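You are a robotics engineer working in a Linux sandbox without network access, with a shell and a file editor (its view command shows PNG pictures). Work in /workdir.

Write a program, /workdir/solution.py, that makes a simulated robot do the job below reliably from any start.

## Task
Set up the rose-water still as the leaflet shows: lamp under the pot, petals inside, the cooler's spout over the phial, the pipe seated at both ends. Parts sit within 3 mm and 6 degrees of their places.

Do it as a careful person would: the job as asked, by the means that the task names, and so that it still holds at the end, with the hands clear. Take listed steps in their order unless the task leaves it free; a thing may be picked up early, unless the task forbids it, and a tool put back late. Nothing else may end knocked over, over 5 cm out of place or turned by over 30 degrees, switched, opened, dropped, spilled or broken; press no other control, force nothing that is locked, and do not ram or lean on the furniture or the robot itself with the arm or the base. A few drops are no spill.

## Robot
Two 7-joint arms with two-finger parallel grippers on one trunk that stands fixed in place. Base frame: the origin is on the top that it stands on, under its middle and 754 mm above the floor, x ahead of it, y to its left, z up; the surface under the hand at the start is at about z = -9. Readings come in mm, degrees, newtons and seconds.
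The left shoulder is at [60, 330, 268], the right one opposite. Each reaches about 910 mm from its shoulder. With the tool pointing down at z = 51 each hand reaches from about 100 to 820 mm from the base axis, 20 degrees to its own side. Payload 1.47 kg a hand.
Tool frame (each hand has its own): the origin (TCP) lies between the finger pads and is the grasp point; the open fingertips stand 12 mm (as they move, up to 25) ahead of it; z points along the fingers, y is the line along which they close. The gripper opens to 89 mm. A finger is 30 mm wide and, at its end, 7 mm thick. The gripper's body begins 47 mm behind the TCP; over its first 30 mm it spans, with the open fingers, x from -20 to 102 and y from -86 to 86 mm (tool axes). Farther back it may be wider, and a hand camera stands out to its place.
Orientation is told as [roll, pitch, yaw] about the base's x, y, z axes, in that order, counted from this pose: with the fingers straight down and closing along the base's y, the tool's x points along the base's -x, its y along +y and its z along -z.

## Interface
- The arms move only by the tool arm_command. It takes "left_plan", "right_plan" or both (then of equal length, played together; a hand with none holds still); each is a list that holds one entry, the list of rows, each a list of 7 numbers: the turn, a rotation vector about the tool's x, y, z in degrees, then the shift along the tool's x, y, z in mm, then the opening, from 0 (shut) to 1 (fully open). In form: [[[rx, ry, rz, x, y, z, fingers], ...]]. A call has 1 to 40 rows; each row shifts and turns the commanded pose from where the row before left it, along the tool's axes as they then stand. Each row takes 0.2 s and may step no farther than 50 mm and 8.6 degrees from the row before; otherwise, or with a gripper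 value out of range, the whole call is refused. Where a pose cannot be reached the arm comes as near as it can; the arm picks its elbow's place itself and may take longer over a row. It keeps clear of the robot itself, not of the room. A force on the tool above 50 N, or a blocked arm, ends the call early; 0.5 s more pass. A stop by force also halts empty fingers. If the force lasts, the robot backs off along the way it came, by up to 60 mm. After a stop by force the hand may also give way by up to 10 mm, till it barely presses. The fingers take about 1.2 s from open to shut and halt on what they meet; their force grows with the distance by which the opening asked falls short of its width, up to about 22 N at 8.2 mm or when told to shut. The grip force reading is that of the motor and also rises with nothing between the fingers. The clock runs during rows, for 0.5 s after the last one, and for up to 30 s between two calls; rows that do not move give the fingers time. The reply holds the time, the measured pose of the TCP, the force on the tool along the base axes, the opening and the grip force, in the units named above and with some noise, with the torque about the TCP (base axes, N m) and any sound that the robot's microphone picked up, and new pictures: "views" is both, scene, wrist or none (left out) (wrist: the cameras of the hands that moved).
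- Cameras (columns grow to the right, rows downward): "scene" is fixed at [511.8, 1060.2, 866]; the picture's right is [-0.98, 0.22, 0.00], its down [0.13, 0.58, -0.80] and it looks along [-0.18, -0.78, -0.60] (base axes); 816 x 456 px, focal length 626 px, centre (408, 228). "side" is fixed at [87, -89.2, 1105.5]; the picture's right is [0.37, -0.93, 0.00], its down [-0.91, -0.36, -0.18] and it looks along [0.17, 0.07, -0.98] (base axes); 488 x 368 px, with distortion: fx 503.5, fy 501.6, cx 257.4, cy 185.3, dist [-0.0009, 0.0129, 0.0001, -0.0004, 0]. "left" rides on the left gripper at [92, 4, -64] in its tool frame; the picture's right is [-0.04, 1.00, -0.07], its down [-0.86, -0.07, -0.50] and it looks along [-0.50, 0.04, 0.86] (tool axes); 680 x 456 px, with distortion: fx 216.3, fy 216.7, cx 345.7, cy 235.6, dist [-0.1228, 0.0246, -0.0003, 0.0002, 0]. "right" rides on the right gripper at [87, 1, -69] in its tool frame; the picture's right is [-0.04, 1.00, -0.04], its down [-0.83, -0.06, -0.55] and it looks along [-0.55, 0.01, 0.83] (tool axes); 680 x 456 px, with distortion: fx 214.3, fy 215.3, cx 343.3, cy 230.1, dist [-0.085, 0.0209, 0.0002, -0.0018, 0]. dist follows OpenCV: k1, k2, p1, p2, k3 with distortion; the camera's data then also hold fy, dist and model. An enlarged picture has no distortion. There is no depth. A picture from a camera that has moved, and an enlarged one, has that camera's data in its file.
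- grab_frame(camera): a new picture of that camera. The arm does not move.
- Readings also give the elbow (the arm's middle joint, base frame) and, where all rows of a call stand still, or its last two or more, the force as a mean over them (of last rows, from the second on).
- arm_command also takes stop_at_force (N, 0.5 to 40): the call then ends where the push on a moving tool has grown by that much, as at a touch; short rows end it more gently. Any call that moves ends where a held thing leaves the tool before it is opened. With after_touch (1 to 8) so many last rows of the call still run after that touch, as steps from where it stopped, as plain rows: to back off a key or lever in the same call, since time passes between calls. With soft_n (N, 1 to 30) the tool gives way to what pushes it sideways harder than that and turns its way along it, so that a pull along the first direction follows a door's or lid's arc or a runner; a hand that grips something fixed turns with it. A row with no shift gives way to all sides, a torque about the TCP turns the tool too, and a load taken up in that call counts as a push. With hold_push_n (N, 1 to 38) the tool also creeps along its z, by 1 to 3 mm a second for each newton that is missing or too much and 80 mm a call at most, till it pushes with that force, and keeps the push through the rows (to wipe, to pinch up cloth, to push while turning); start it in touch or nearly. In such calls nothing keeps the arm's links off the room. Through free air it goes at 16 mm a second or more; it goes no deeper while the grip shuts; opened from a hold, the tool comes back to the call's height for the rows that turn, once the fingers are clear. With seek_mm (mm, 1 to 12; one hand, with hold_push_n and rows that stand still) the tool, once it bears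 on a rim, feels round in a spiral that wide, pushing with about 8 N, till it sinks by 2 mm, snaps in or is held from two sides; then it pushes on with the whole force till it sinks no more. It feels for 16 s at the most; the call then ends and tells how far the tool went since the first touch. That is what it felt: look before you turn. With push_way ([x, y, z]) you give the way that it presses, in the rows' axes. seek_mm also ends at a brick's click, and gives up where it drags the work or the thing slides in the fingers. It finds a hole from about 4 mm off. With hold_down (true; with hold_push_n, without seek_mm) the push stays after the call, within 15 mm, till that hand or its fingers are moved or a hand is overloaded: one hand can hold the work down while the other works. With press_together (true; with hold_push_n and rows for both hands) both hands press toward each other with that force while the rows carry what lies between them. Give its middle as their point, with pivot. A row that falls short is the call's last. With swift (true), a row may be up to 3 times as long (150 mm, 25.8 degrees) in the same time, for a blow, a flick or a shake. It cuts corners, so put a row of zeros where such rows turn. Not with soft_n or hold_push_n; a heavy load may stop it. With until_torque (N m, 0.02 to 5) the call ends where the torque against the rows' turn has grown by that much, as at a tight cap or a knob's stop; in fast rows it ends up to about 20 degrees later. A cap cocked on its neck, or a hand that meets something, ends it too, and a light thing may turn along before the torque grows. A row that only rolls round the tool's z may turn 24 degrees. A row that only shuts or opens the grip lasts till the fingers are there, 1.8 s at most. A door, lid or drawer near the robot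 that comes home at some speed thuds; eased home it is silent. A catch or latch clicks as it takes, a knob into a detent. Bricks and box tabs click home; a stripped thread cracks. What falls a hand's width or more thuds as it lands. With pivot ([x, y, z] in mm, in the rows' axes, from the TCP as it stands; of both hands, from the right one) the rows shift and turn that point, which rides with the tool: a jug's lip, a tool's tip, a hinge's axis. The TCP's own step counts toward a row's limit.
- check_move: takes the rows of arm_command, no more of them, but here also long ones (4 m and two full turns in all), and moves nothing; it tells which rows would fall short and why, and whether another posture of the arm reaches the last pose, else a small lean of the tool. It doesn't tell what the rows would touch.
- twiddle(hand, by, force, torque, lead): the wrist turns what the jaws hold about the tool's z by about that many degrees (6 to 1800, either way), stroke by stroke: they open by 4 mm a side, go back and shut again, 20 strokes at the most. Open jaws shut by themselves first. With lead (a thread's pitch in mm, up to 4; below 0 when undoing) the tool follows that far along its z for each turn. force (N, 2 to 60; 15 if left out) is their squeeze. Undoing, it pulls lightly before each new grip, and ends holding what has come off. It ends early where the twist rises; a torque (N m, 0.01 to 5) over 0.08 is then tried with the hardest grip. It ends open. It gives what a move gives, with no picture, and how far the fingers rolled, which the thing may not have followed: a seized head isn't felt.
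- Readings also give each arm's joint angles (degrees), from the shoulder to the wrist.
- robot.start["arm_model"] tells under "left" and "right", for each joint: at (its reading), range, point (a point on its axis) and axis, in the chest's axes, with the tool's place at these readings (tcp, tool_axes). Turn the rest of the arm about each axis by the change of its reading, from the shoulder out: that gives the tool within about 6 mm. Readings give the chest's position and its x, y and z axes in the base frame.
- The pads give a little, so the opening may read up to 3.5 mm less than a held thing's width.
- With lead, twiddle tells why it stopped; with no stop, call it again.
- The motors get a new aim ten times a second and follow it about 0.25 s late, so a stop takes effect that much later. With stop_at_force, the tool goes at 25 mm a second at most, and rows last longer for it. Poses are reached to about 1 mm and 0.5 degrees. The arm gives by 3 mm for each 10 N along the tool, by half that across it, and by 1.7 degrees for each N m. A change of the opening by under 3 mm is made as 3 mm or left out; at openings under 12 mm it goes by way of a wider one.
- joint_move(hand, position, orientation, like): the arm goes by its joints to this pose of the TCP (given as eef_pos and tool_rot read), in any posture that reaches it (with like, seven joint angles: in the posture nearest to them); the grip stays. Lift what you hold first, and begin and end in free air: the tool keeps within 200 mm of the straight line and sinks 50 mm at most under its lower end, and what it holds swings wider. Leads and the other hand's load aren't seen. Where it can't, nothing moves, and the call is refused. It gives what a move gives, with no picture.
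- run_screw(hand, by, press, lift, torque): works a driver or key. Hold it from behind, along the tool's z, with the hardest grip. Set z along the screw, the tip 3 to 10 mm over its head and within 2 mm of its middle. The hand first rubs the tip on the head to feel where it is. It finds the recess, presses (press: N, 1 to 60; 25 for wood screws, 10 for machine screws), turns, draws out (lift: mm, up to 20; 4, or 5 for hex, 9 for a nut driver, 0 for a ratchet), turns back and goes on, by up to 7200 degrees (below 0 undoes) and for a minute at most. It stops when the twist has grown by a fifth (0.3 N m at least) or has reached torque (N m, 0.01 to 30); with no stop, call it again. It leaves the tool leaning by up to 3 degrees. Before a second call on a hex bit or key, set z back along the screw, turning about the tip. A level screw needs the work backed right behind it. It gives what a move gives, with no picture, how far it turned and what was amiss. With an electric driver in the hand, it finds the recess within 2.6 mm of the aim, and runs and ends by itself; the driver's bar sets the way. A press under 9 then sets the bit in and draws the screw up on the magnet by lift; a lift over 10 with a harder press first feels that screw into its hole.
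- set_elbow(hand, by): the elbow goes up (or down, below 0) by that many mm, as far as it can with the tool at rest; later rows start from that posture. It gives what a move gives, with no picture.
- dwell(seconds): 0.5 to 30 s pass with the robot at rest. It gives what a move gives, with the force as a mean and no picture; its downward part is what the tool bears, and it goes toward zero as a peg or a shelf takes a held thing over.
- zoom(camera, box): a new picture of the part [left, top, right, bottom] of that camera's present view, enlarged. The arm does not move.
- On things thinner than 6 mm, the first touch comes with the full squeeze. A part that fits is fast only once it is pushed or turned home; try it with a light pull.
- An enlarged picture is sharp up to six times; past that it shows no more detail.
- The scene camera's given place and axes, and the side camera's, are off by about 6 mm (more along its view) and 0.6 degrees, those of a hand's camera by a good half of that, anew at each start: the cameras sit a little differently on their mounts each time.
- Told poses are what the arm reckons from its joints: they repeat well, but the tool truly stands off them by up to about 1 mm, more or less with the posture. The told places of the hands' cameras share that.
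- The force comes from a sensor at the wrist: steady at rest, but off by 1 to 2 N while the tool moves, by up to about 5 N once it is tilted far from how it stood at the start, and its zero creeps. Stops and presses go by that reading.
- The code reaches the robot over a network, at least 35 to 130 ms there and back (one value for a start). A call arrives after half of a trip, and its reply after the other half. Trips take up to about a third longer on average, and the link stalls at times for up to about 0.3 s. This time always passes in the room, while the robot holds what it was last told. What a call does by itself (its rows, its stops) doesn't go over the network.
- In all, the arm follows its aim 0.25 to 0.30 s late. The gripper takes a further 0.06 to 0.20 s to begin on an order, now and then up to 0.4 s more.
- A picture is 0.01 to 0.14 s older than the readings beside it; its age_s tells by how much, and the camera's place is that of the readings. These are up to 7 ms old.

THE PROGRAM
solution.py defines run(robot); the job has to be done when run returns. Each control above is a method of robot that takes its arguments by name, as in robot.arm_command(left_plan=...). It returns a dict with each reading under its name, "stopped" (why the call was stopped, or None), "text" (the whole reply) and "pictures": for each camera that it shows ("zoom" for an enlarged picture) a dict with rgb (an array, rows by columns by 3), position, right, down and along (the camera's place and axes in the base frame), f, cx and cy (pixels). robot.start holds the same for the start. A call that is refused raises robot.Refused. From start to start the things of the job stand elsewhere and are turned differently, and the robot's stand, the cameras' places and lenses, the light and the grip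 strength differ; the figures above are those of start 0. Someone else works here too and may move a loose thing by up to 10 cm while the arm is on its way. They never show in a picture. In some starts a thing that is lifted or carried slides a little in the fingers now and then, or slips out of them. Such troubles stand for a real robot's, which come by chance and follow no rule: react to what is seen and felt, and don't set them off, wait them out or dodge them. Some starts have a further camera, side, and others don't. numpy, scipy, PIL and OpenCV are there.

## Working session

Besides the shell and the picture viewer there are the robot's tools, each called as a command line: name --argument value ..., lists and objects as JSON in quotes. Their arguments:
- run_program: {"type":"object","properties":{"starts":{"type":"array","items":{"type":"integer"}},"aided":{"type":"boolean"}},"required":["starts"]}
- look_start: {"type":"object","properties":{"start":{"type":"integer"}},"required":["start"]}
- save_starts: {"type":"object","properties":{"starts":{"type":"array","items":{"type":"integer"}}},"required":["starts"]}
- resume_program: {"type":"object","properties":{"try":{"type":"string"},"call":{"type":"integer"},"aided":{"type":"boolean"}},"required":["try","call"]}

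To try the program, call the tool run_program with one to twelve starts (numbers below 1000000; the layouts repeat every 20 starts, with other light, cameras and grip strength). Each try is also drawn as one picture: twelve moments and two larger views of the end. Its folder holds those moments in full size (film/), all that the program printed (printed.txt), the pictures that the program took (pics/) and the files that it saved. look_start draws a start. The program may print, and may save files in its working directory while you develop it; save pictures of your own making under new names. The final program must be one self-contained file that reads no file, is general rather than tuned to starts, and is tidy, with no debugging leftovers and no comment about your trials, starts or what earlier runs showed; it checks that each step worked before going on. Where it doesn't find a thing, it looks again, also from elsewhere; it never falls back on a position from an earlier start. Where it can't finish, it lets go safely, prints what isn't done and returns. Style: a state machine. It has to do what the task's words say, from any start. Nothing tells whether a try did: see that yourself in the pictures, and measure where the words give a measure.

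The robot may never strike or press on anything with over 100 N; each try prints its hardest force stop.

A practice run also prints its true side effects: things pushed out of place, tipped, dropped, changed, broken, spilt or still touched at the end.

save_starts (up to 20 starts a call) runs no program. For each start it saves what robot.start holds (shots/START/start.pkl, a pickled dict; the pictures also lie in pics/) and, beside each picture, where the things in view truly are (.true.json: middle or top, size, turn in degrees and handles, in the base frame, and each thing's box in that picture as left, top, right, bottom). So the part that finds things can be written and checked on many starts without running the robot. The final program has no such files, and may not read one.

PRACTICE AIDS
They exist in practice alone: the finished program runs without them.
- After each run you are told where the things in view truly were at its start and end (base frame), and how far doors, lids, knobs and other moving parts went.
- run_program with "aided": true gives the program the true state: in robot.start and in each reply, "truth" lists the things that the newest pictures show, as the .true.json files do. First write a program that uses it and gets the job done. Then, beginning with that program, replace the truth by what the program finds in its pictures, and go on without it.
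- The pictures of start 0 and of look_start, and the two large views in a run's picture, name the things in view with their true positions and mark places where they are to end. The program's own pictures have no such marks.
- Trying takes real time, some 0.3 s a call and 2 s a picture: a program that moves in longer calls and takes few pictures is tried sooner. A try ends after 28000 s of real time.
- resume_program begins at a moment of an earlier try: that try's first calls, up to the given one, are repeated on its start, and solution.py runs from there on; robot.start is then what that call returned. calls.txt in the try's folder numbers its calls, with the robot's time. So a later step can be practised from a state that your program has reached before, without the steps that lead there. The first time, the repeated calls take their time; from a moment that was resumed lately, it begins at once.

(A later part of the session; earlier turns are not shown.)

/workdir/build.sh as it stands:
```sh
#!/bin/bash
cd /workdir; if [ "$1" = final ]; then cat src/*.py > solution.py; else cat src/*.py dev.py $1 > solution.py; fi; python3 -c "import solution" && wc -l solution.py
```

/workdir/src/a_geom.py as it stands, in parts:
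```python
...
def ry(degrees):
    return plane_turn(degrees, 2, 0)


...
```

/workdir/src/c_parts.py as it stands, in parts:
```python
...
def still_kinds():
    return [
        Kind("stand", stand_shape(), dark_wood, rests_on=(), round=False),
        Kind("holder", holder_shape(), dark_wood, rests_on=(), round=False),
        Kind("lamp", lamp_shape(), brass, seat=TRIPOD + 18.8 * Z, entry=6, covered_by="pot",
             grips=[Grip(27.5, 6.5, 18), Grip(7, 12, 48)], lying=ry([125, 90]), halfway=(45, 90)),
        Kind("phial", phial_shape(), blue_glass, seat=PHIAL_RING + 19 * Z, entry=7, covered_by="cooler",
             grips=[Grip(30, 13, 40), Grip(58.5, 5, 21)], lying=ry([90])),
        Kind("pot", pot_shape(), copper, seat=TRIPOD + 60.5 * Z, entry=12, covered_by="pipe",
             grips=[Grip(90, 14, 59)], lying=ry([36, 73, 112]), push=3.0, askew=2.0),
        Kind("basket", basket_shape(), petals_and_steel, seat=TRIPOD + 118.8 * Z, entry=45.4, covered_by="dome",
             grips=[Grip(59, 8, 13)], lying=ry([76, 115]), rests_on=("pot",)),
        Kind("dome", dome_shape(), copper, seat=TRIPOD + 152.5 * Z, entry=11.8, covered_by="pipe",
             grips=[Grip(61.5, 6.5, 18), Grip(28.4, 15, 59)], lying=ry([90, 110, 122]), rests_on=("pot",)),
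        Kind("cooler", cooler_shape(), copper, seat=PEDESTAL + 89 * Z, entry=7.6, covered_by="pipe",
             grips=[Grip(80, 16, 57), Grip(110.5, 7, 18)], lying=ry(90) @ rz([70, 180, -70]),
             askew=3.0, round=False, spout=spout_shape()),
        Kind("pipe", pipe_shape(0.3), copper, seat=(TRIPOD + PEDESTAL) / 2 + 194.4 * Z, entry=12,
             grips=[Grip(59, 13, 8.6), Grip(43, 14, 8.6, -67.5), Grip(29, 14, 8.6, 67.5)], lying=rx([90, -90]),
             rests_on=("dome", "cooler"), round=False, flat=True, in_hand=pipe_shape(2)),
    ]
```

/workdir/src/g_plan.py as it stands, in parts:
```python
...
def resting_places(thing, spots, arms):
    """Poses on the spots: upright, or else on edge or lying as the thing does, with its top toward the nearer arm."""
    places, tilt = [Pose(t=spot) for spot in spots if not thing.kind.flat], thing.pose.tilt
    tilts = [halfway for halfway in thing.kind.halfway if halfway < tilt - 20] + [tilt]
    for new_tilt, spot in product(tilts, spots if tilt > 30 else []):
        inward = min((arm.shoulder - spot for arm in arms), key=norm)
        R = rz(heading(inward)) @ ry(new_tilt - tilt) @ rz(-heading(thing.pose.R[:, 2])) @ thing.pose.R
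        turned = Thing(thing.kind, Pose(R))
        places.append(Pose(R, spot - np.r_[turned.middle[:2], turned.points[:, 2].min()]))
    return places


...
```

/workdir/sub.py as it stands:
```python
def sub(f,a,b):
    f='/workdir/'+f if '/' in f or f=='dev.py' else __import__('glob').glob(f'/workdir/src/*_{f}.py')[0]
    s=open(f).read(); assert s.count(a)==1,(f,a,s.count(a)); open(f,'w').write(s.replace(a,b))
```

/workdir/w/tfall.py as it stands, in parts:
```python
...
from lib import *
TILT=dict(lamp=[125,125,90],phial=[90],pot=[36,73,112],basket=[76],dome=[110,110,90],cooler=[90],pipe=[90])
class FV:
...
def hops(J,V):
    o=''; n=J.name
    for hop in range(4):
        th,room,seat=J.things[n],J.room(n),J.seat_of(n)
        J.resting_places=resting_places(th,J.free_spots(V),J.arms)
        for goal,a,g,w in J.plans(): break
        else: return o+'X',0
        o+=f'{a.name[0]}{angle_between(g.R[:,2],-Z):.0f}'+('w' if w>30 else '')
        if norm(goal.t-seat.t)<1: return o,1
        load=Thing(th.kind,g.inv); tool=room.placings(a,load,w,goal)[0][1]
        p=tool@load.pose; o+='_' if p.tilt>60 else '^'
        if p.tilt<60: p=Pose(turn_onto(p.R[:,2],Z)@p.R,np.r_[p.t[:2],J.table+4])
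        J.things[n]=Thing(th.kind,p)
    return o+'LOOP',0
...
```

```bash
cd /workdir && cat > w/fix5.py <<'E'
import sys; sys.path.insert(0,'/workdir')
from sub import sub
sub('parts','lying=ry([36, 73, 112]), push','lying=ry([36, 73, 112]), halfway=(36, 73), push')
sub('parts','lying=ry([76, 115]), rests_on','lying=ry([76, 115]), halfway=(30, 72), rests_on')
sub('parts','lying=ry([90, 110, 122]), rests_on=("pot",)),','lying=ry([90, 110, 122]), halfway=(30, 88),\n             rests_on=("pot",)),')
sub('plan','halfway < tilt - 20]','halfway < tilt - 15]')
sub('./w/tfall.py','basket=[76],dome=[110,110,90]','basket=[115,115,115,76],dome=[110,122,122,90]')
sub('./w/tfall.py','''o+='_' if p.tilt>60 else '^'
        if p.tilt<60:''','''lim=dict(pot=20).get(n,50); o+=f'_{p.tilt:.0f}_' if p.tilt>lim else '^'
        if p.tilt<lim:''')
E
python3 w/fix5.py && ./build.sh && export OMP_NUM_THREADS=1 && (timeout 560 python3 w/tfall.py basket $(seq 0 19) > w/fb.txt & timeout 560 python3 w/tfall.py dome $(seq 0 2 19) > w/fd.txt; wait); cat w/fb.txt w/fd.txt; grep -n -m1 "== LOCATE basket t=5" runs/034_start302/log.txt; awk '$2>520 && $2<532' runs/034_start302/calls.txt | tr '\n' ';'
```

```text
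1909 solution.py
330:== LOCATE basket t=529.9 real=1005
321 520.9 s arm_command;322 523.3 s arm_command;323 525.9 s joint_move;324 527.0 s dwell;325 527.1 s zoom;326 528.8 s joint_move;327 529.9 s dwell;328 530.0 s zoom;Traceback (most recent call last):
  File "/workdir/w/tfall.py", line 45, in <module>
    J.things[n]=th; o,g=hops(J,V); ok+=g; N+=1
                        ~~~~^^^^^
  File "/workdir/w/tfall.py", line 24, in hops
    for goal,a,g,w in J.plans(): break
                      ~~~~~~~^^
  File "/workdir/src/h_job.py", line 386, in plans
    picks = sorted(room.picks(arms, thing, goal), key=rating)
  File "/workdir/src/h_job.py", line 375, in rating
    return cost + self.approaches[self.name, arm] ** 2 + self.whim()
                  ^^^^^^^^^^^^^^^
AttributeError: 'Job' object has no attribute 'approaches'
Traceback (most recent call last):
  File "/workdir/w/tfall.py", line 45, in <module>
    J.things[n]=th; o,g=hops(J,V); ok+=g; N+=1
                        ~~~~^^^^^
  File "/workdir/w/tfall.py", line 24, in hops
    for goal,a,g,w in J.plans(): break
                      ~~~~~~~^^
  File "/workdir/src/h_job.py", line 386, in plans
    picks = sorted(room.picks(arms, thing, goal), key=rating)
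  File "/workdir/src/h_job.py", line 375, in rating
    return cost + self.approaches[self.name, arm] ** 2 + self.whim()
                  ^^^^^^^^^^^^^^^
AttributeError: 'Job' object has no attribute 'approaches'
```

```bash
cd /workdir && ls && cat w/tfall.py && cat build.sh && wc -l src/*.py
```

```text
base.py
build.sh
dev.py
dims.json
dims.py
drop.py
fitdims.py
fitdims2.py
jm.py
kin.py
lib.py
mos.py
pics
rect.py
rep.sh
rep2.sh
runs
sf.py
shots
solution.py
src
start0
sub.py
tl.py
w
# offline: can a fallen part be brought to its seat? usage: tfall.py part[,part] layouts...
import sys; sys.path.insert(0,'.')
from lib import *
TILT=dict(lamp=[125,125,90],phial=[90],pot=[36,73,112],basket=[115,115,115,76],dome=[110,122,122,90],cooler=[90],pipe=[90])
class FV:
    def __init__(s,T):
        g=grid((0,-700),(700,700),2); m=np.zeros(len(g))
        for b in ('pipe board','pot board'):
            if b in T:
                t=T[b]; l=(g-t['centre'])@rz(t['yaw']); m[(abs(l[:,0])<t['size'][0]/2)&(abs(l[:,1])<t['size'][1]/2)]=1
        s.m=m.reshape(351,701); s.colours=(s.m,s.m)
    def lookup(s,p): return np.clip((p[...,0]/2).astype(int),0,350),np.clip(((p[...,1]+700)/2).astype(int),0,700)
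    def shows(s,p): return np.ones(len(p),bool)
def scene(s,n):
    arms,K,W,T=true_world(s); st=W['stand'].pose
    J=Job.__new__(Job); J.arms,J.kinds,J.things,J.table,J.name=arms,K,W,st.t[2],n; J.visits=Counter(); J.random=np.random.default_rng(0)
    for m in LEAFLET_ORDER[:LEAFLET_ORDER.index(n)]: W[m]=Thing(K[m],st@Pose(t=K[m].seat))
    return J,FV(T)
def hops(J,V):
    o=''; n=J.name
    for hop in range(4):
        th,room,seat=J.things[n],J.room(n),J.seat_of(n)
        J.resting_places=resting_places(th,J.free_spots(V),J.arms)
        for goal,a,g,w in J.plans(): break
        else: return o+'X',0
        o+=f'{a.name[0]}{angle_between(g.R[:,2],-Z):.0f}'+('w' if w>30 else '')
        if norm(goal.t-seat.t)<1: return o,1
        load=Thing(th.kind,g.inv); tool=room.placings(a,load,w,goal)[0][1]
        p=tool@load.pose; lim=dict(pot=20).get(n,50); o+=f'_{p.tilt:.0f}_' if p.tilt>lim else '^'
        if p.tilt<lim: p=Pose(turn_onto(p.R[:,2],Z)@p.R,np.r_[p.t[:2],J.table+4])
        J.things[n]=Thing(th.kind,p)
    return o+'LOOP',0
if __name__=='__main__':
  for n in sys.argv[1].split(','):
    ok=N=0; O=[]; t0=time.time()
    for s in map(int,sys.argv[2:]):
        r=np.random.default_rng(s); J,V=scene(s%20,n); k=J.kind
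        if n not in J.things: continue
        a,b=J.things[n].middle,J.seat_of(n).t; tree=cKDTree(np.vstack([J.room(n).things]+[x.shoulder+85*spokes(30) for x in J.arms])[:,:2])
        while 1:
            R=rz(r.uniform(0,360))@(ry(r.choice(TILT[n])) if k.round else k.lying[r.integers(len(k.lying))])
            c=a+(b-a)*r.uniform(0,.9)+r.normal(0,45,3); th=Thing(k,Pose(R)); z=J.table+8*V.m[V.lookup(c)]
            th=Thing(k,Pose(R,np.r_[c[:2]-th.middle[:2],z-th.points[:,2].min()]))
            if tree.query(th.points[:,:2])[0].min()>3 and 100<c[0]<520: break
        J.things[n]=th; o,g=hops(J,V); ok+=g; N+=1
        O.append(f'{s}:{o}'+('' if g else f'@{th.middle[0]:.0f},{th.middle[1]:.0f},t{th.pose.tilt:.0f},h{heading(R[:,2]):.0f}'))
    print(n,f'{ok}/{N} {time.time()-t0:.0f}s',' '.join(O),flush=True)
#!/bin/bash
cd /workdir; if [ "$1" = final ]; then cat src/*.py > solution.py; else cat src/*.py dev.py $1 > solution.py; fi; python3 -c "import solution" && wc -l solution.py
  125 src/a_geom.py
  151 src/b_shape.py
  166 src/c_parts.py
   40 src/c_robot.py
  142 src/d_view.py
  179 src/e_find.py
  166 src/f_arm.py
  208 src/g_plan.py
  621 src/h_job.py
 1798 total
```

```bash
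cd /workdir && cat src/h_job.py
```

```text
# ---------------------------------------------------------------- the job

NOMINAL_SCALE = 0.95
GLIMPSED, LIKELY, RECOGNISED, CERTAIN = 0.3, 0.45, 0.6, 0.75     # how much of an outline has to match
LEAFLET_ORDER = ("lamp", "phial", "pot", "basket", "dome", "cooler", "pipe")
SEARCH_ORDER = ("stand", "pot", "cooler", "dome", "phial", "basket", "lamp", "pipe")
SWEEPS = ((310, (210, 250)), (400, (300, 330)), (250, (260, 300)))    # distance ahead, half of what is framed
SLIDES = [(0, (1, 0.4, 1, 0.6, 1, 1.5), 4), (0, (4, 0.4, 4, 2, 7, 1.5), 14),        # in the hand: sag, spread, reach
          *((sag, (5, 1, 4, 4, 8, 3), 16) for sag in (0, 8, 16, 24))]
PECKS = ((0, 0), (-1.3, 0), (1.3, 0), (-0.7, 1.2), (-0.7, -1.2), (-2.4, 0), (2.4, 0))     # toward and across the camera
SEATED_MM = 2.5
MOST_VISITS = 10                                  # to any one state for any one part


class State(Enum):
    """Each part goes from CHOOSE to CHECK; one that needs another grasp goes by SET_ASIDE and PUT_DOWN."""
    PREPARE = auto()
    SURVEY = auto()
    CHOOSE = auto()
    LOCATE = auto()
    APPROACH = auto()
    GRASP = auto()
    CARRY = auto()
    SEAT = auto()
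    CHECK = auto()
    SET_ASIDE = auto()
    PUT_DOWN = auto()
    INSPECT = auto()
    RECOVER = auto()
    FINISH = auto()
    DONE = auto()


class Job:
    """The state machine: each state is a method that returns the next state or raises a Setback."""

    def __init__(self, robot):
        self.arms = [Arm(robot, "left"), Arm(robot, "right")]
        self.mishaps = (Setback, robot.Refused, LookupError, ValueError)
        self.kinds = {kind.name: kind.scaled(NOMINAL_SCALE) for kind in still_kinds()}
        self.things = {}          # where each thing was last seen, unless it is lost or in the hand
        self.ruled_out = {name: [] for name in self.kinds}
        self.sweeps = cycle(SWEEPS)
        self.random = np.random.default_rng(0)
        self.table = 0.0
        self.placed = set()
        self.visits = Counter()           # by part and state
        self.approaches = Counter()       # by part and arm
        self.parked = set()
        self.name, self.arm = "stand", self.arms[0]       # the part in turn and the arm at work
        self.grasp, self.width = None, 0.0                # the tool's pose on that part, and its width there
        self.load = None                                  # the part as it sits in the hand
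        self.riders = []                                  # the parts that it carries along
        self.resting_places = []                          # where it could be set down
        self.seat_tries = 0                               # how often it may yet go to its seat in this grasp

    def run(self):
        state = State.PREPARE
        while state is not State.DONE:
            self.visits[self.name, state] += 1
            if self.visits[self.name, state] > MOST_VISITS:
                state = State.FINISH
            try:
                state = getattr(self, "do_" + state.name.lower())()
            except self.mishaps as problem:
                print(f"{self.name}: {problem}")
                state = State.RECOVER

    # ---- what is known

    @property
    def kind(self):
        return self.kinds[self.name]

    @property
    def setbacks(self):
        return self.visits[self.name, State.RECOVER]

    @property
    def missing(self):
        return [name for name in SEARCH_ORDER if name not in self.things and name not in self.placed]

    @property
    def waiting(self):
        return [name for name in LEAFLET_ORDER if name not in self.placed]

    @property
    def built(self):
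        return ["stand"] + [name for name in LEAFLET_ORDER if name in self.placed]

    @property
    def holding(self):
        return self.load is not None and self.arm.width > 4

    @property
    def edge_on(self):
        """Whether the load is flat and shows the hand's own camera only its edge."""
        return self.kind.flat and abs(self.load.pose.R[1, 1]) > 0.7

    @property
    def other_arm(self):
        return self.arms[self.arm is self.arms[0]]

    def whim(self):
        """A chance cost that grows with the setbacks, so that a choice that fails is not made for ever."""
        return self.random.uniform(0, 2 * min(self.setbacks, 4))

    def others(self, name=None):
        return [thing for other, thing in self.things.items() if other != name]

    def room(self, without=None):
        return Room(self.things.values(), without, self.arms, self.table)

    def seat_of(self, name):
        """Where a part belongs, going by the things that it rests on."""
        kind = self.kinds[name]
        carriers = [self.things[carrier] for carrier in kind.rests_on]
        if len(carriers) == 1:
            return carriers[0].pose @ Pose(t=kind.seat - carriers[0].kind.seat)
        high, low = (c.pose((kind.seat - c.kind.seat) * Z + kind.entry * Z) for c in carriers)
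        along = unit(low - high)
        across = unit(np.cross(Z, along))
        return Pose(np.c_[along, across, np.cross(along, across)], (high + low) / 2 - kind.entry * Z)

    def seated(self, name, slack=0.0):
        thing = self.things[name]
        if not all(carrier in self.things for carrier in thing.kind.rests_on):
            return False
        off = self.seat_of(name).inv @ thing.pose
        middle = thing.kind.shape.skin[:, 2].max() / 2 * Z
        angle = off.tilt if thing.kind.round else norm(turn_vector(off.R))
        return norm(off(middle) - middle) < SEATED_MM + slack and angle < thing.kind.askew + 3 * slack

    # ---- moving

    def overhead(self, arm, tool):
        """The pose at travelling height above a tool pose, moved in or out if it has to be."""
        top = tool.shifted(max(self.room().travel_height - tool.t[2], 0) * Z)
        out = (top.t - arm.shoulder) * (1, 1, 0)
        tops = [top.shifted(unit(out) * np.sign(400 - norm(out)) * shift) for shift in range(0, 121, 20)]
        return next((pose for pose in tops if arm.posture(pose)[1] < 4), top)

    def rise(self, arm):
        tool, top = arm.tool, self.overhead(arm, arm.tool)
        if top.t[2] > tool.t[2] + 3:
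            arm.move([tool.shifted(min(70, top.t[2] - tool.t[2]) * way_out(tool)), top])

    def park(self, arm):
        if arm not in self.parked:
            self.rise(arm)
            if arm.swing(arm.aloft(72)):
                self.parked.add(arm)

    def travel(self, arm, tool):
        """Brings an empty hand over everything to a pose, with the other arm out of the way."""
        self.arm = arm
        self.park(self.other_arm)
        self.parked.discard(arm)
        self.rise(arm)
        top = self.overhead(arm, tool)
        if not (arm.swing(top) or arm.swing(arm.aloft(-20)) and arm.swing(top)):
            return False
        if norm(top.t - tool.t) > 1:
            descent = [tool.shifted(min(50, top.t[2] - tool.t[2]) * Z), tool]
            if arm.can_follow(descent):
                arm.move(descent)
        return arm.is_at(tool)

    def carry_over(self, tool, ceiling=np.inf):
        """Carries the load to just above a tool pose, if it can end under the ceiling."""
        routes = self.room().routes(self.arm, self.load, tool)
        route = next((route for route in routes if route[-1].t[2] < ceiling and self.arm.can_follow(route)), None)
        if route:
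            self.arm.move(route, step=30)
        return bool(route) and self.arm.is_at(route[-1])

    def note_taken(self):
        """The part in turn is in the hand, with whatever rests on it."""
        self.riders = [name for name in self.things
                       if self.kinds[name].rests_on == (self.name,) and self.seated(name, slack=15)]
        thing, *_ = [self.things.pop(name) for name in [self.name] + self.riders]
        self.load = Thing(self.kind, self.arm.tool.inv @ thing.pose)
        if self.name == "pipe":
            self.things.setdefault("holder", Thing(self.kinds["holder"], thing.pose))

    def note_left(self, pose):
        """The load has left the hand for this pose."""
        self.things[self.name], self.load = Thing(self.kind, pose), None
        for name in self.riders:
            self.things[name] = Thing(self.kinds[name], self.seat_of(name))

    def let_go(self):
        self.arm.set_opening(self.arm.width + 2 * RELEASE_GAP + 1)
        self.note_left(self.arm.tool @ self.load.pose)
        self.arm.move([self.arm.tool.shifted(20 * way_out(self.arm.tool))], step=8)
        self.arm.move([self.arm.tool.shifted(45 * way_out(self.arm.tool))])

    # ---- looking

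    def views_of(self, points, margin=0.0):
        """Two views of some points from well apart; after setbacks, from elsewhere than before."""
        room, middle = self.room(), (points.min(0) + points.max(0)) / 2
        frame = points + margin * unit(points - middle)
        options, views = [], []
        for arm, offset in product(self.arms, np.vstack([r * spokes(12) for r in (80, 140, 200)])):
            tool = arm.viewpoint(middle, offset, room.travel_height)
            cost = room.view_cost(arm, tool)
            if cost < np.inf:
                options.append((cost + ((norm(offset) - 140) / 50) ** 2 + self.whim(), arm, tool))

        def rating(option):
            cost, arm, tool = option
            sight = tool(arm.mount.t) - middle
            breadth = np.ptp(points @ unit(np.cross(sight, Z))) / norm(np.ptp(points[:, :2], axis=0))
            parallax = angle_between(sight, views[0].camera.t - middle) if views else 50
            return cost - 4 * breadth + (max(0, 50 - parallax) / 10) ** 2 + (arm is not self.arm) * (1 + 4 * len(views))

        while len(views) < 2:
            require(options, "no hand gets a view of it")
            options.sort(key=rating)
            _, arm, tool = options.pop(0)
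            if self.travel(arm, tool):
                views.append(arm.look(frame))
        return views

    def find(self, name, views, area, enough, level=-np.inf, ruled_out=()):
        """Searches among the area's points for a part upright, leaning, then lying, till it is found well enough."""
        def ground(step):
            spots = grid(area.min(0), area.max(0), step) + (self.table + 0.6 * BOARD_THICKNESS) * Z
            spots = spots[Delaunay(area[:, :2]).find_simplex(spots[:, :2]) >= 0]
            for thing in self.others():
                for _, corner in thing.kind.shape.boxes:
                    spots[(np.abs(thing.pose.inv(spots)) < corner).all(1), 2] = self.table + corner[2]
            return np.maximum(spots, (-np.inf, -np.inf, level))

        kind, best = self.kinds[name], (None, 0.0)
        for stances in ([np.eye(3)], ry([14]) if kind.round else [], kind.lying):
            if len(stances) and best[1] < enough:
                found = search(kind, stances, views, self.others(name), ground, ruled_out)
                best = max(best, found, key=lambda pair: pair[1])
        return best

    def pin_down(self, thing):
        """Looks from close by at where a part is thought to be; keeps its exact pose or forgets it."""
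        name = thing.kind.name
        self.things[name] = thing
        views, others = self.views_of(thing.points, margin=30), self.others(name)
        best = refine(thing, views, others, (3, 3, 3, 4, 4, 4), 10)
        for level in [-np.inf] + [z for z in [thing.points[:, 2].min()] if z > self.table + 25]:
            if best[1] < 0.8:
                found = self.find(name, views, thing.middle + 55 * spokes(8), CERTAIN, level)
                best = max(best, found, key=lambda pair: pair[1])
        thing, score = best
        if thing.kind.spout and score >= LIKELY:
            thing, shown = with_spout(thing, views, others)
            thing, score = refine(thing, views, others, (1, 1, 1, 1, 1, 2), 4) if shown >= LIKELY else (thing, 0)
        self.things[name] = thing
        if score < RECOGNISED:
            del self.things[name]
        return views

    def set_stand(self, pose):
        """Notes where the stand is, or that it is lost, along with the parts that are seated on it."""
        for name in self.built:
            self.things.pop(name, None)
            if pose:
                self.things[name] = Thing(self.kinds[name], pose @ Pose(t=self.kinds[name].seat))

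    def measure_stand(self, seen):
        """Finds the stand's exact pose, and with it the table's height and the size of the whole kit."""
        self.set_stand(Pose(rz(heading(seen.pose.R[:, 0])), seen.pose.t))
        stand, growth = self.things["stand"], 0.025 * (not self.placed)
        views = self.views_of(stand.points)
        x, quality = match(stand, views, self.others("stand"), (3, 3, 5, 0.1, 0.1, 1.5, growth), 12)
        if quality >= RECOGNISED:
            self.kinds = {name: kind.scaled(1 + x[6]) for name, kind in self.kinds.items()}
            self.table = nudged(stand, x).t[2]
        self.set_stand(nudged(stand, x) if quality >= RECOGNISED else None)

    def update(self, name, views, spread, reach):
        """Fits a known thing to new views; tells whether it is still there."""
        if name == "stand":
            spread = np.multiply(spread, (1, 1, 1, 0.1, 0.1, 0.5))
        thing, quality = refine(self.things[name], views, self.others(name), spread, reach, self.load)
        if quality >= LIKELY:
            self.things[name] = thing
        return quality >= LIKELY

    def look_around(self):
        """A wide view, in which the loose things in plain sight have to be where they were."""
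        view = self.arm.look()
        for name in self.waiting:
            thing, others = self.things[name], self.others(name)
            if norm(thing.middle - view.camera.t) < 450 and in_plain_view(thing, [view], others) > 0.8:
                if refine(thing, [view], others, (3, 3, 3, 4, 4, 4), 8)[1] < GLIMPSED:
                    del self.things[name]
        require(not self.missing, f"no longer where last seen: {', '.join(self.missing)}")
        return view

    def post_lookout(self, goal):
        """Brings the other hand to where it sees the seat broadside and leaves the way to the goal open."""
        lookout, room, seat, options = self.other_arm, self.room(), self.seat_of(self.name), []
        for way, distance in product(spokes(24), (330, 400)):
            tool = lookout.viewpoint(seat(20 * Z), way * distance, room.travel_height + 20, head_on=True)
            crowding = np.exp((300 - norm(np.linspace(self.arm.shoulder, seat.t, 9) - tool.t).min()) / 60)
            end_on = 7 * (way @ seat.R[:, 0]) ** 2
            options.append((room.view_cost(lookout, tool) + end_on + crowding + self.whim(), tool))
        self.parked.discard(lookout)
        options.sort(key=lambda option: option[0])
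        require(any(lookout.swing(tool) and self.arm.can_follow([goal]) for cost, tool in options if cost < np.inf),
                "the other hand gets no view")

    def lookout_view(self):
        """The other hand's view of the load in the holding hand's frame, lined up on the parts below."""
< truncated lines 317-337 >
... * Z)
            if self.edge_on:
                spread = (spread[0], 0.3, spread[2], max(spread[3], 1.5), spread[4], 0.3, 0.008)
            if rank < 2 or best_quality < 0.7:
                load, quality = refine(slid, views, others, spread, reach)
                if quality > best_quality + 0.03:
                    best, best_quality = load, quality
        self.load = best or self.load
        return best is not None

    def look_at_seat(self, radius=115):
        points = np.vstack([self.things[name].points for name in self.kind.rests_on])
        return self.arm.look(points[norm(points - self.seat_of(self.name).t) < radius])

    def free_spots(self, view):
        """Bare, even places for the part in turn, the handiest first."""
        thing = self.things[self.name]
        spots = grid((200, -480), (WORK_DEPTH - 40, 480), 15) + (self.table + BOARD_THICKNESS / 2) * Z
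        space = cKDTree(self.room(self.name).things[:, :2]).query(spots[:, :2])[0] - thing.radius
        disc = spots[:, None] + np.vstack([r * spokes(24) for r in np.linspace(8, 40, 4)])
        unevenness = sum(np.ptp(c[view.lookup(disc)], axis=1) for c in view.colours[:2])
        cost = (0.5 * norm(spots - thing.middle) + 0.6 * norm(spots - self.seat_of(self.name).t)
                - 2 * np.minimum(space, 70) - 0.5 * spots[:, 0] + 500 * unevenness)
        usable = (space > 20) & (unevenness < 0.25) & view.shows(disc.reshape(-1, 3)).reshape(len(spots), -1).all(1)
        chosen = []
        for spot in spots[usable][np.argsort(cost[usable])]:
            if len(chosen) < 4 and all(norm(spot - other) > 70 for other in chosen):
                chosen.append(spot)
        return chosen

    def plans(self):
        """Goals, arms, grasps and widths: first those that serve the seat, then those that lead somewhere handier."""
        thing, room, seat = self.things[self.name], self.room(self.name), self.seat_of(self.name)
        handy = (place for place in self.resting_places if room.picks(self.arms, Thing(self.kind, place), seat))
        offered = set()

        def rating(pick):
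            cost, arm, *_ = pick
            return cost + self.approaches[self.name, arm] ** 2 + self.whim()

        def fresh(picks):
            for _, arm, grasp, width in picks:
                key = (arm, *grasp.R.flat, *grasp.t)
                if key not in offered:
                    offered.add(key)
                    yield arm, grasp, width

        for goal in chain([seat], handy, self.resting_places):
            for arms in (self.arms, self.arms[:1], self.arms[1:]):
                picks = sorted(room.picks(arms, thing, goal), key=rating)
                if not picks and arms is self.arms:
                    break
                yield from ((goal, *pick) for pick in islice(fresh(picks), 5))

    # ---- states

    def do_prepare(self):
        """Calibrates each hand's camera on its own fingers."""
        for arm in self.arms + self.arms:
            self.park(arm)
        for arm in self.arms:
            views = []
            for y, opening in ((60, 30), (200, 60), (340, FULL_OPENING)):
                spot = np.array([380 - 15 * self.setbacks, y * arm.side, 0])
                self.travel(arm, arm.viewpoint(spot, 0 * X, 360))
                arm.set_opening(opening)
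                views.append(arm.look(arm.tool(pads_shape(arm.width).edges[:, :3])))
            mount, quality = fit_mount(arm.told_mount, views)
            require(quality >= RECOGNISED, f"the {arm.name} camera does not make out its fingers")
            arm.mount = mount
        return State.SURVEY

    def do_survey(self):
        """Sweeps the table with the hand cameras for the missing things, from elsewhere each time."""
        (x, half), views = next(self.sweeps), []
        for arm, y in product(sorted(self.arms, key=lambda arm: arm is not self.arm), (130, 380)):
            middle = np.array([x, y * arm.side, self.table + 30])
            if self.travel(arm, arm.viewpoint(middle, 40 * X, max(360, self.room().travel_height))):
                views.append(arm.look(middle + grid(np.negative(half), half, 100)))
        bare, enough = table_top(views, self.table), CERTAIN if self.setbacks else LIKELY
        area = np.vstack([bare + 30 * way for way in spokes(4)] + [grid(*WORK_AREA * (1, 0.6), 99)])
        for name in self.missing:
            thing, score = self.find(name, views, area, enough, ruled_out=self.ruled_out[name])
            if score >= GLIMPSED and name == "stand":
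                self.measure_stand(thing)
            elif score >= RECOGNISED:
                self.things[name] = thing
            elif score >= GLIMPSED:
                self.pin_down(thing)
            require("stand" in self.things, "cannot find the stand")
            self.ruled_out[name] = self.ruled_out[name][-2:] + [thing.middle] if thing and name in self.missing else []
        if self.name in self.missing:
            self.pin_down(Thing(self.kind, self.seat_of(self.name)))
        require(not self.missing, f"cannot find: {', '.join(self.missing)}")
        return State.CHOOSE

    def do_choose(self):
        """Turns to the leaflet's first step that is not done."""
        self.name = self.waiting[0] if self.waiting else "stand"
        if self.missing:
            return State.SURVEY
        return State.LOCATE if self.waiting else State.INSPECT

    def do_locate(self):
        """Measures the part in turn, which may be in its seat already."""
        views = self.pin_down(self.things[self.name])
        require(self.name in self.things, "it is no longer where it was")
        if self.seated(self.name, slack=6):
            for name in self.kind.rests_on:
                require(self.update(name, views, (2, 2, 2, 1, 1, 1), 8), f"the {name} is not where it was")
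        if self.seated(self.name):
            self.placed.add(self.name)
            return State.CHOOSE
        require(self.kind.covered_by not in self.placed, f"it is out of place under the {self.kind.covered_by}")
        self.resting_places = resting_places(self.things[self.name], self.free_spots(self.look_around()), self.arms)
        return State.APPROACH

    def do_approach(self):
        """Hovers over the grasp of the first plan that the arm can carry out."""
        thing = self.things[self.name]
        for goal, arm, self.grasp, self.width in self.plans():
            tool = thing.pose @ self.grasp
            lift = thing.points[:, 2].max() + 35 - lowest(gripper_boxes(self.width), tool)
            self.rise(self.arm)
            arm.set_opening(self.width + 2 * GRASP_GAP)
            if self.travel(arm, tool.shifted(lift * way_out(tool))) and arm.can_follow([tool]):
                self.approaches[self.name, arm] += 1
                self.seat_tries = 0 if goal in self.resting_places else 2
                self.resting_places = sorted(self.resting_places, key=lambda place: place is not goal) + [thing.pose]
                return State.GRASP
        raise Setback("no hand can take it where it is")

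    def do_grasp(self):
        """Closes in on the part with a fresh look before each stage, takes it and lifts it."""
        arm = self.arm
        self.look_around()
        for step in (5, 2):
            thing = self.things[self.name]
            there = self.update(self.name, [arm.look(thing.points)], (2, 2, 1, 1, 1, 1.5), 8)
            tool = self.things[self.name].pose @ self.grasp
            require(there and norm(tool.t - thing.pose(self.grasp.t)) < 5, "it has moved")
            lined_up = tool.shifted((arm.tool.t - tool.t) @ way_out(tool) * way_out(tool))
            touched = arm.follow([lined_up, tool], step=step, stop_at_force=6)
            require(arm.is_at(tool), "the fingers have met something" if touched else "the hand does not get to it")
            if touched:
                arm.move([arm.tool.shifted(way_out(tool))])
        arm.set_opening(0)
        require(abs(arm.width - self.width) < 5, "the fingers missed it")
        self.note_taken()
        arm.move([arm.tool.shifted(25 * Z)], step=6)
        if not self.look_at_load() or norm(self.load.pose(self.grasp.t)) > 8:
            return State.PUT_DOWN
        return State.CARRY if self.seat_tries else State.SET_ASIDE

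    def do_carry(self):
        """Brings the part over its seat, and measures the seat from beside it and from there."""
        arm, room, views = self.arm, self.room(), []
        self.seat_tries -= 1
        self.park(self.other_arm)
        for cost, tool in room.placings(arm, self.load, self.width, self.seat_of(self.name))[:8]:
            if any(arm.can_follow(route + [tool]) for route in room.routes(arm, self.load, tool)):
                break
        else:
            return State.SET_ASIDE
        for beside in vantages(tool, self.kind):
            if room.crowding(arm, beside) < cost + 4 and self.carry_over(beside, ceiling=tool.t[2] + 150):
                views.append(self.look_at_seat())
        require(self.carry_over(tool), "the hand does not get over the seat")
        views.append(self.look_at_seat())
        for name in self.kind.rests_on:
            if not self.update(name, views, (1.5, 1.5, 1.5, 1, 1, 1), 6):
                self.seat_tries = 0
                raise Setback(f"the {name} is not where it was")
        if self.edge_on:
            self.post_lookout(tool)
        return State.SEAT

    def do_seat(self):
        """Lowers the part in stages and lets go; where it lands on the seat's rim, it tries a little to one side."""
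        arm, seat = self.arm, self.seat_of(self.name)
        up, hover = seat.R[:, 2], self.kind.entry + 11

        def above(height, aside=(0, 0)):
            tool = tool_for(self.load.pose, seat, arm.tool.R if self.kind.round else None)
            return tool.shifted(height * up + rz(facing(tool))[:, :2] @ aside)

        def height():
            return (arm.tool(self.load.pose.t) - seat.t) @ up

        def look():
            require(self.look_at_load(over_seat=True), "cannot see how it sits in the hand")
            require(norm(turn_vector(arm.tool.R.T @ above(0).R)) < 12, "it has turned in the hand")

        look()
        arm.move([above(max(height(), hover)), above(hover)], step=5, stop_at_force=5)
        for aside in np.roll(PECKS, self.edge_on, axis=1):
            look()
            if not self.edge_on:
                view = self.look_at_seat(90 if self.kind.flat else 60)
                for name in self.kind.rests_on:
                    self.update(name, [view], (0.6, 0.6, 0.2, 0, 0, 0), 3)
                seat = self.seat_of(self.name)
            for gap in (7, 3):
                arm.move([above(self.kind.entry + gap, aside)], step=2, stop_at_force=4)
            arm.follow([above(-7, aside)], step=1.5, stop_at_force=self.kind.push)
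            require(self.holding, "it has left the hand")
            if height() < 2.2:
                require(height() > -5, "it has missed its seat")
                self.let_go()
                return State.CHECK
            arm.move([arm.tool.shifted(max(hover - height(), 0) * up)], step=4)
        raise Setback("it does not sink into its seat")

    def do_set_aside(self):
        """Carries the part over the first resting place that the hand gets to."""
        for place in self.resting_places:
            for _, tool in self.room().placings(self.arm, self.load, self.width, place)[:6]:
                if self.carry_over(tool) and self.arm.can_follow([tool]):
                    return State.PUT_DOWN
        raise Setback("the hand does not get to a free place")

    def do_put_down(self):
        """Lowers the part straight down till it bears on something, and lets go."""
        arm = self.arm
        on_table = arm.tool.shifted((self.table - arm.tool(self.load.points)[:, 2].min()) * Z)
        if not arm.follow([on_table.shifted(20 * Z)], step=5, stop_at_force=5):
            arm.follow([on_table.shifted(-8 * Z)], step=1.5, stop_at_force=5)
        self.let_go()
        return State.INSPECT

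    def do_check(self):
        """A look from where the hand has drawn back to; in doubt, or if its turn matters, it is located afresh."""
        thing = self.things[self.name]
        view = self.arm.look(np.vstack([thing.points, thing.middle + 60 * spokes(8)]))
        require(self.update(self.name, [view], (1.5, 1.5, 1.5, 2, 2, 2), 6) and self.seated(self.name),
                "it does not seem to sit in its place")
        if thing.kind.spout:
            return State.LOCATE
        self.placed.add(self.name)
        return State.CHOOSE

    def do_inspect(self):
        """Looks over what is built so far, and takes off the list what is not in its place."""
        if "stand" in self.missing:
            return State.CHOOSE
        views = self.views_of(np.vstack([self.things[name].points for name in self.built]))
        in_sight = [name for name in self.built[1:] if in_plain_view(self.things[name], views, self.others(name)) > 0.5]
        found = [name for name in ["stand"] + in_sight if self.update(name, views, (2, 2, 2, 2, 2, 2), 8)]
        if "stand" not in found:
            self.set_stand(None)
            raise Setback("the stand is not where it was")
        for name in reversed(in_sight):
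            if not (self.seated(name, slack=0.5) if name in found else self.kinds[name].covered_by in self.placed):
                self.placed.remove(name)
        return State.CHOOSE if self.waiting else State.FINISH

    def do_recover(self):
        """Lifts a part that is still held and tries again; otherwise frees the hand and looks at what happened."""
        arm = self.arm
        if self.holding:
            arm.move([arm.tool.shifted(np.clip(self.room().travel_height - arm.tool.t[2], 0, 25) * Z)], step=6)
            return State.CARRY if self.look_at_load() and self.seat_tries else State.SET_ASIDE
        if self.load:
            fallen, seat = Thing(self.kind, arm.tool @ self.load.pose), self.seat_of(self.name)
            below = fallen.pose.shifted((self.table + BOARD_THICKNESS - fallen.points[:, 2].min()) * Z)
            self.note_left(seat if norm((below.t - seat.t)[:2]) < 30 else below)
        arm.set_opening(max(arm.opening, arm.width + 2 * RELEASE_GAP))
        self.rise(arm)
        return State.PREPARE if any(arm.mount is arm.told_mount for arm in self.arms) else State.INSPECT

    def do_finish(self):
        """Puts down what is still held, clears the hands and tells what is left undone."""
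        for step in (self.do_set_aside, self.do_put_down):
            with suppress(*self.mishaps):
                if self.holding:
                    step()
        for arm in self.arms:
            with suppress(*self.mishaps):
                self.park(arm)
        print(f"Not done, not in place: {', '.join(self.waiting)}." if self.waiting else "The still is set up.")
        return State.DONE


def run(robot):
    Job(robot).run()
```

```bash
cd /workdir && cat src/g_plan.py && sed -i 's/J.visits=Counter();/J.visits=Counter(); J.approaches=Counter();/' w/tfall.py && nproc
```

```text
# ---------------------------------------------------------------- planning

BOARD_THICKNESS = 8.0
CARRY_HEIGHT = 45.0       # of a load above the table, which clears the holders on the boards
GRASP_GAP, RELEASE_GAP, CARRY_GAP = 8.0, 4.0, 16.0
LEANS = (0, 10, 18, 26, 35, 45, 60, 75, 90, 120)
COLUMN_ROOM = 105.0       # round the axis of an arm's base, where the robot begins to hold its gripper back
MAST_FOOT_TOP = np.array([-10.0, 0, 130])


def hand_boxes(width):
    return np.concatenate([gripper_boxes(min(width, FULL_OPENING)), HAND_BOXES])


def way_out(tool):
    """The direction nearest to straight up in which the pads slide off what lies between them."""
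    closing = tool.R[:, 1]
    return unit(Z - closing[2] * closing) if abs(closing[2]) < 0.7 else -tool.R[:, 2]


def lean_cost(lean):
    return min((lean / 12) ** 2, 5 + lean / 10)


def ways_round(kind, spot, up):
    """Turns that take a hand from above to the ways in which it can clasp a part at a spot."""
    if not kind.flat:
        return rz(heading(up) + np.arange(0, 360, 15))
    origins, axes = kind.shape.cones[:, :3], kind.shape.cones[:, 3:6]
    along_tube = turn_onto(X, axes[norm(np.cross(spot - origins, axes)).argmin()])
    return [along_tube @ rx(roll) @ rz(spin) for roll in (0, 90, -90) for spin in (0, 180)]


def grasps(thing, lean):
    """Tool poses in the part's axes that clasp one of its grips at that lean, with the width and a cost."""
    kind, up = thing.kind, thing.pose.R[2]
    across, depth, _ = grid((-11, 2), (11, 20), 0.5).T       # where on the pads the grip may lie
    for rank, (height, reach, width, aside) in enumerate(kind.grips):
        spot = height * Z + aside * X
        above_floor = 0.85 * (thing.pose(spot)[2] - thing.points[:, 2].min())
        corner = (PAD_HALF_WIDTH, width / 2 + GRASP_GAP + PAD_THICKNESS)
        for spun, sign in product(ways_round(kind, spot, up), {lean, -lean}):
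            R = spun @ ry(sign) @ FINGERS_DOWN
            if up @ R[:, 2] > -0.4 or abs(up @ R[:, 1]) > 0.35:
                continue
            hold = np.minimum(depth, PAD_HALF_WIDTH - np.abs(across))
            for normal, room in ((R[2] * (1, 0, 1), reach), (up @ R, above_floor)):
                hold[np.abs(normal[:2]) @ corner + across * normal[0] + depth * abs(normal[2]) > room] = 0
            best = np.argmax(hold - 0.1 * np.abs(across) + 0.01 * depth)
            if hold[best] > 2.4:
                contact = across[best] * X + (tip_reach(width) - depth[best]) * Z
                spout_hidden = bool(kind.spout) and R[0] @ (X - Z) < 0
                cost = 2 * rank + lean_cost(lean) + 6 * abs(up @ R[:, 1]) + 5 * spout_hidden
                yield Pose(R, spot - R @ contact), width, cost


def tool_for(load, goal, near):
    """The tool pose that puts the load at the goal; a part whose spin is free keeps the tool near `near`."""
    if near is None:
        return goal @ load.inv
    R = turn_onto(near @ load.R[:, 2], goal.R[:, 2]) @ near
    return Pose(R, goal.t - R @ load.t)


def facing(tool):
    """The heading of the hand's camera side."""
    return heading(tool.R[:, 0] + np.cross(Z, tool.R[:, 1]))


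def vantages(tool, kind):
    """Poses beside a placing from which the hand's camera sees the seat past the load."""
    if kind.flat:
        offsets = ((0, 50), (0, -50))
    else:
        offsets = ((-65, 0),) if tool.R[2, 2] < -0.75 else ((-45, 70), (-45, -70))
    return [tool.shifted(rz(facing(tool))[:, :2] @ offset) for offset in offsets]


def resting_places(thing, spots, arms):
    """Poses on the spots: upright, or else on edge or lying as the thing does, with its top toward the nearer arm."""
    places, tilt = [Pose(t=spot) for spot in spots if not thing.kind.flat], thing.pose.tilt
    tilts = [halfway for halfway in thing.kind.halfway if halfway < tilt - 15] + [tilt]
    for new_tilt, spot in product(tilts, spots if tilt > 30 else []):
        inward = min((arm.shoulder - spot for arm in arms), key=norm)
        R = rz(heading(inward)) @ ry(new_tilt - tilt) @ rz(-heading(thing.pose.R[:, 2])) @ thing.pose.R
        turned = Thing(thing.kind, Pose(R))
        places.append(Pose(R, spot - np.r_[turned.middle[:2], turned.points[:, 2].min()]))
    return places


class Room:
    """What a hand has to keep clear of, and the grasps, placings and routes that do so."""

    def __init__(self, things, without, arms, table):
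        self.table, self.arms = table, arms
        everything = np.vstack([thing.points for thing in things] + [table * Z])
        self.things = np.vstack([thing.points for thing in things if thing.kind.name != without] + [table * Z])
        posts = [MAST_FOOT_TOP + r * spokes(30) for r in (30, 58)]
        posts += [arm.shoulder + 62 * spokes(30) + z * Z for arm in arms for z in (-160, -40, 80, 200)]
        beyond = grid((0, -700), (200, 700), 14)     # the leaflet leans back behind the parts
        for y in np.unique(beyond[:, 1]):
            row = beyond[:, 1] == y
            front = everything[np.abs(everything[:, 1] - y) < 120, 0].max(initial=WORK_DEPTH)
            beyond[row] += front * X + (table + 1.4 * beyond[row, :1]) * Z
        self.points = np.vstack([self.things, beyond] + posts)
        self.travel_height = max(table + 250, self.things[:, 2].max() + 85)

    def near(self, tool):
        return self.points[norm((self.points - tool(-60 * Z))[:, :2]) < 220]

    def cost(self, arm, tool, width):
        """How awkward it is to stand at the pose and to leave it; infinite where it cannot be done."""
        up, boxes = way_out(tool), hand_boxes(width)
        if tool.R[2, 2] > 0.15 or lowest(HAND_BOXES, tool) < self.table + BOARD_THICKNESS + 8:
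            return np.inf
        joints, strain = arm.posture(tool)
        if joints is None or self.brushes(arm, joints):
            return np.inf
        points = self.near(tool)
        tightness = next((penalty for margin, penalty in ((9, 0), (5, 0.7), (2.5, 2.5), (1, 6))
                          if headroom(boxes, tool, points, margin, up) >= 0), np.inf)
        if tightness == np.inf:
            return np.inf
        strain = max([strain] + [arm.posture(tool.shifted(rise * up))[1] for rise in (45, 90)])
        from_column = norm((tool(corners(gripper_boxes(width))) - arm.shoulder)[:, :2]).min()
        return tightness + strain + self.crowding(arm, tool) + (max(0, COLUMN_ROOM - from_column) / 8) ** 2

    def brushes(self, arm, joints):
        """Whether the forearm or the wrist comes too near the table or a thing."""
        forearm = np.linspace(*arm.skeleton(joints)[1:], 8)
        return min(norm(self.things[::4, None] - forearm).min(), forearm[:, 2].min() - self.table) < 75

    def crowding(self, arm, tool):
        """A cost for coming near the other arm's shoulder."""
        rival = next(other.shoulder for other in self.arms if other is not arm)
        return (max(0, 260 - norm((tool([0 * Z, 40 * X, -FLANGE_TO_TCP * Z]) - rival)[:, :2]).min()) / 25) ** 2

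    def view_cost(self, arm, tool):
        """The same for a viewpoint, which is best near the arm and has to stay well in front of the mast."""
        if min(tool.t[0], tool(-FLANGE_TO_TCP * Z)[0]) < 120:
            return np.inf
        return self.cost(arm, tool, FULL_OPENING) + (norm(tool.t - arm.shoulder) / 400) ** 2

    def placings(self, arm, load, width, goal):
        """Costs and tool poses that put a load (a thing in the tool's frame) at the goal, best first."""
        spins = rz(np.arange(0, 360, 15)) @ goal.R @ load.pose.R.T if self.spin_is_free(load.kind, goal) else [None]
        tools = [tool_for(load.pose, goal, near) for near in spins]
        rated = [(self.cost(arm, tool, width + 2 * RELEASE_GAP), tool) for tool in tools]
        return sorted((pair for pair in rated if pair[0] < np.inf), key=lambda pair: pair[0])

    def spin_is_free(self, kind, goal):
        """A round part may stand turned any way, and so may any part that is only stood on the table."""
        return goal.tilt < 20 and (kind.round or not kind.flat and goal.t[2] < self.table + 2 * BOARD_THICKNESS)

    def picks(self, arms, thing, goal):
        """Costs, arms, grasps and widths by which a thing gets to its goal."""
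        found, at_goal, any_spin = [], {}, self.spin_is_free(thing.kind, goal)
        for lean, arm in product(LEANS, arms):
            if sum(cost < lean_cost(lean) + 1 for cost, *_ in found) > 5:
                break
            for grasp, width, cost in grasps(thing, lean):
                tool, opening = thing.pose @ grasp, width + 2 * GRASP_GAP
                cost += self.cost(arm, tool, opening) + (norm(thing.middle - arm.shoulder) / 400) ** 2
                if cost == np.inf or headroom(hand_boxes(opening), tool, thing.points, 0.2, way_out(tool)) < 0:
                    continue
                key = (arm, width, round(grasp.R[2, 0], 2), round(grasp.t[2]), any_spin or grasp.R.round(2).tobytes())
                if key not in at_goal:
                    placings = self.placings(arm, Thing(thing.kind, grasp.inv), width, goal)
                    at_goal[key] = placings[0][0] if placings else np.inf
                if at_goal[key] < np.inf:
                    found.append((cost + at_goal[key], arm, grasp, width))
        return found

    def routes(self, arm, load, goal):
        """Ways to carry a load over a tool pose, the best first; last those that turn the wrist the other way round."""
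        a0, a1 = (heading(tool.t - arm.shoulder) for tool in (arm.tool, goal))
        yaw = a1 - a0 + wrap(facing(goal) - a1) - wrap(facing(arm.tool) - a0)
        for spin in [yaw] + [yaw - 360 * np.sign(yaw)] * int(abs(yaw) > 60):
            rated = [self.route(arm, load, goal, spin, bulge) for bulge in (0, 50, 110, -50)]
            yield from (route for _, route in sorted(rated, key=lambda pair: pair[0]))

    def route(self, arm, load, goal, spin, bulge):
        """The cost and the poses of an arc round the shoulder, just high enough, that ends over the goal."""
        start, skin = arm.tool, load.kind.shape.skin
        load_box, boxes = np.array([[skin.min(0), skin.max(0)]]), hand_boxes(arm.width)
        (r0, a0), (r1, a1) = ((norm(d[:2]), heading(d)) for d in (start.t - arm.shoulder, goal.t - arm.shoulder))
        rest = turn_vector((rz(spin) @ start.R).T @ goal.R)
        count = max(norm(goal.t - start.t) / 13, abs(bulge) / 6.5, abs(spin) / 8, norm(rest) / 6)
        phases = np.linspace(0, np.pi, min(int(count) + 2, 38))
        shares = (1 - np.cos(phases)) / 2
        radii = r0 + shares * (r1 - r0) + bulge * np.sin(phases)
        track = arm.shoulder * (1, 1, 0) + rz(a0 + shares * (a1 - a0)) @ X * radii[:, None]
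        level = [Pose(rz(spin * share) @ start.R @ turn(rest * share), spot) for share, spot in zip(shares, track)]
        need = [-min(headroom(boxes, tool, self.near(tool), CARRY_GAP),
                     headroom(load_box, tool @ load.pose, self.near(tool), CARRY_GAP),
                     min(tool(load.points)[:, 2].min(), lowest(boxes, tool)) - self.table - CARRY_HEIGHT)
                for tool in level]
        need = np.r_[start.t[2], need, goal.t[2]]
        need = np.max([need[:-2], need[1:-1], need[2:]], axis=0)
        heights = np.minimum(np.maximum.accumulate(need), np.maximum.accumulate(need[::-1])[::-1])
        for lift in (0, 50, 100, 150):
            route = [tool.shifted((z + lift) * Z) for tool, z in zip(level, heights)]
            postures, strains = zip(*map(arm.posture, route))
            if not any(self.brushes(arm, joints) for joints in postures if joints is not None):
                break
        return heights.mean() + lift + 0.3 * abs(bulge) + 10 * min(max(strains), 20), route
2
```

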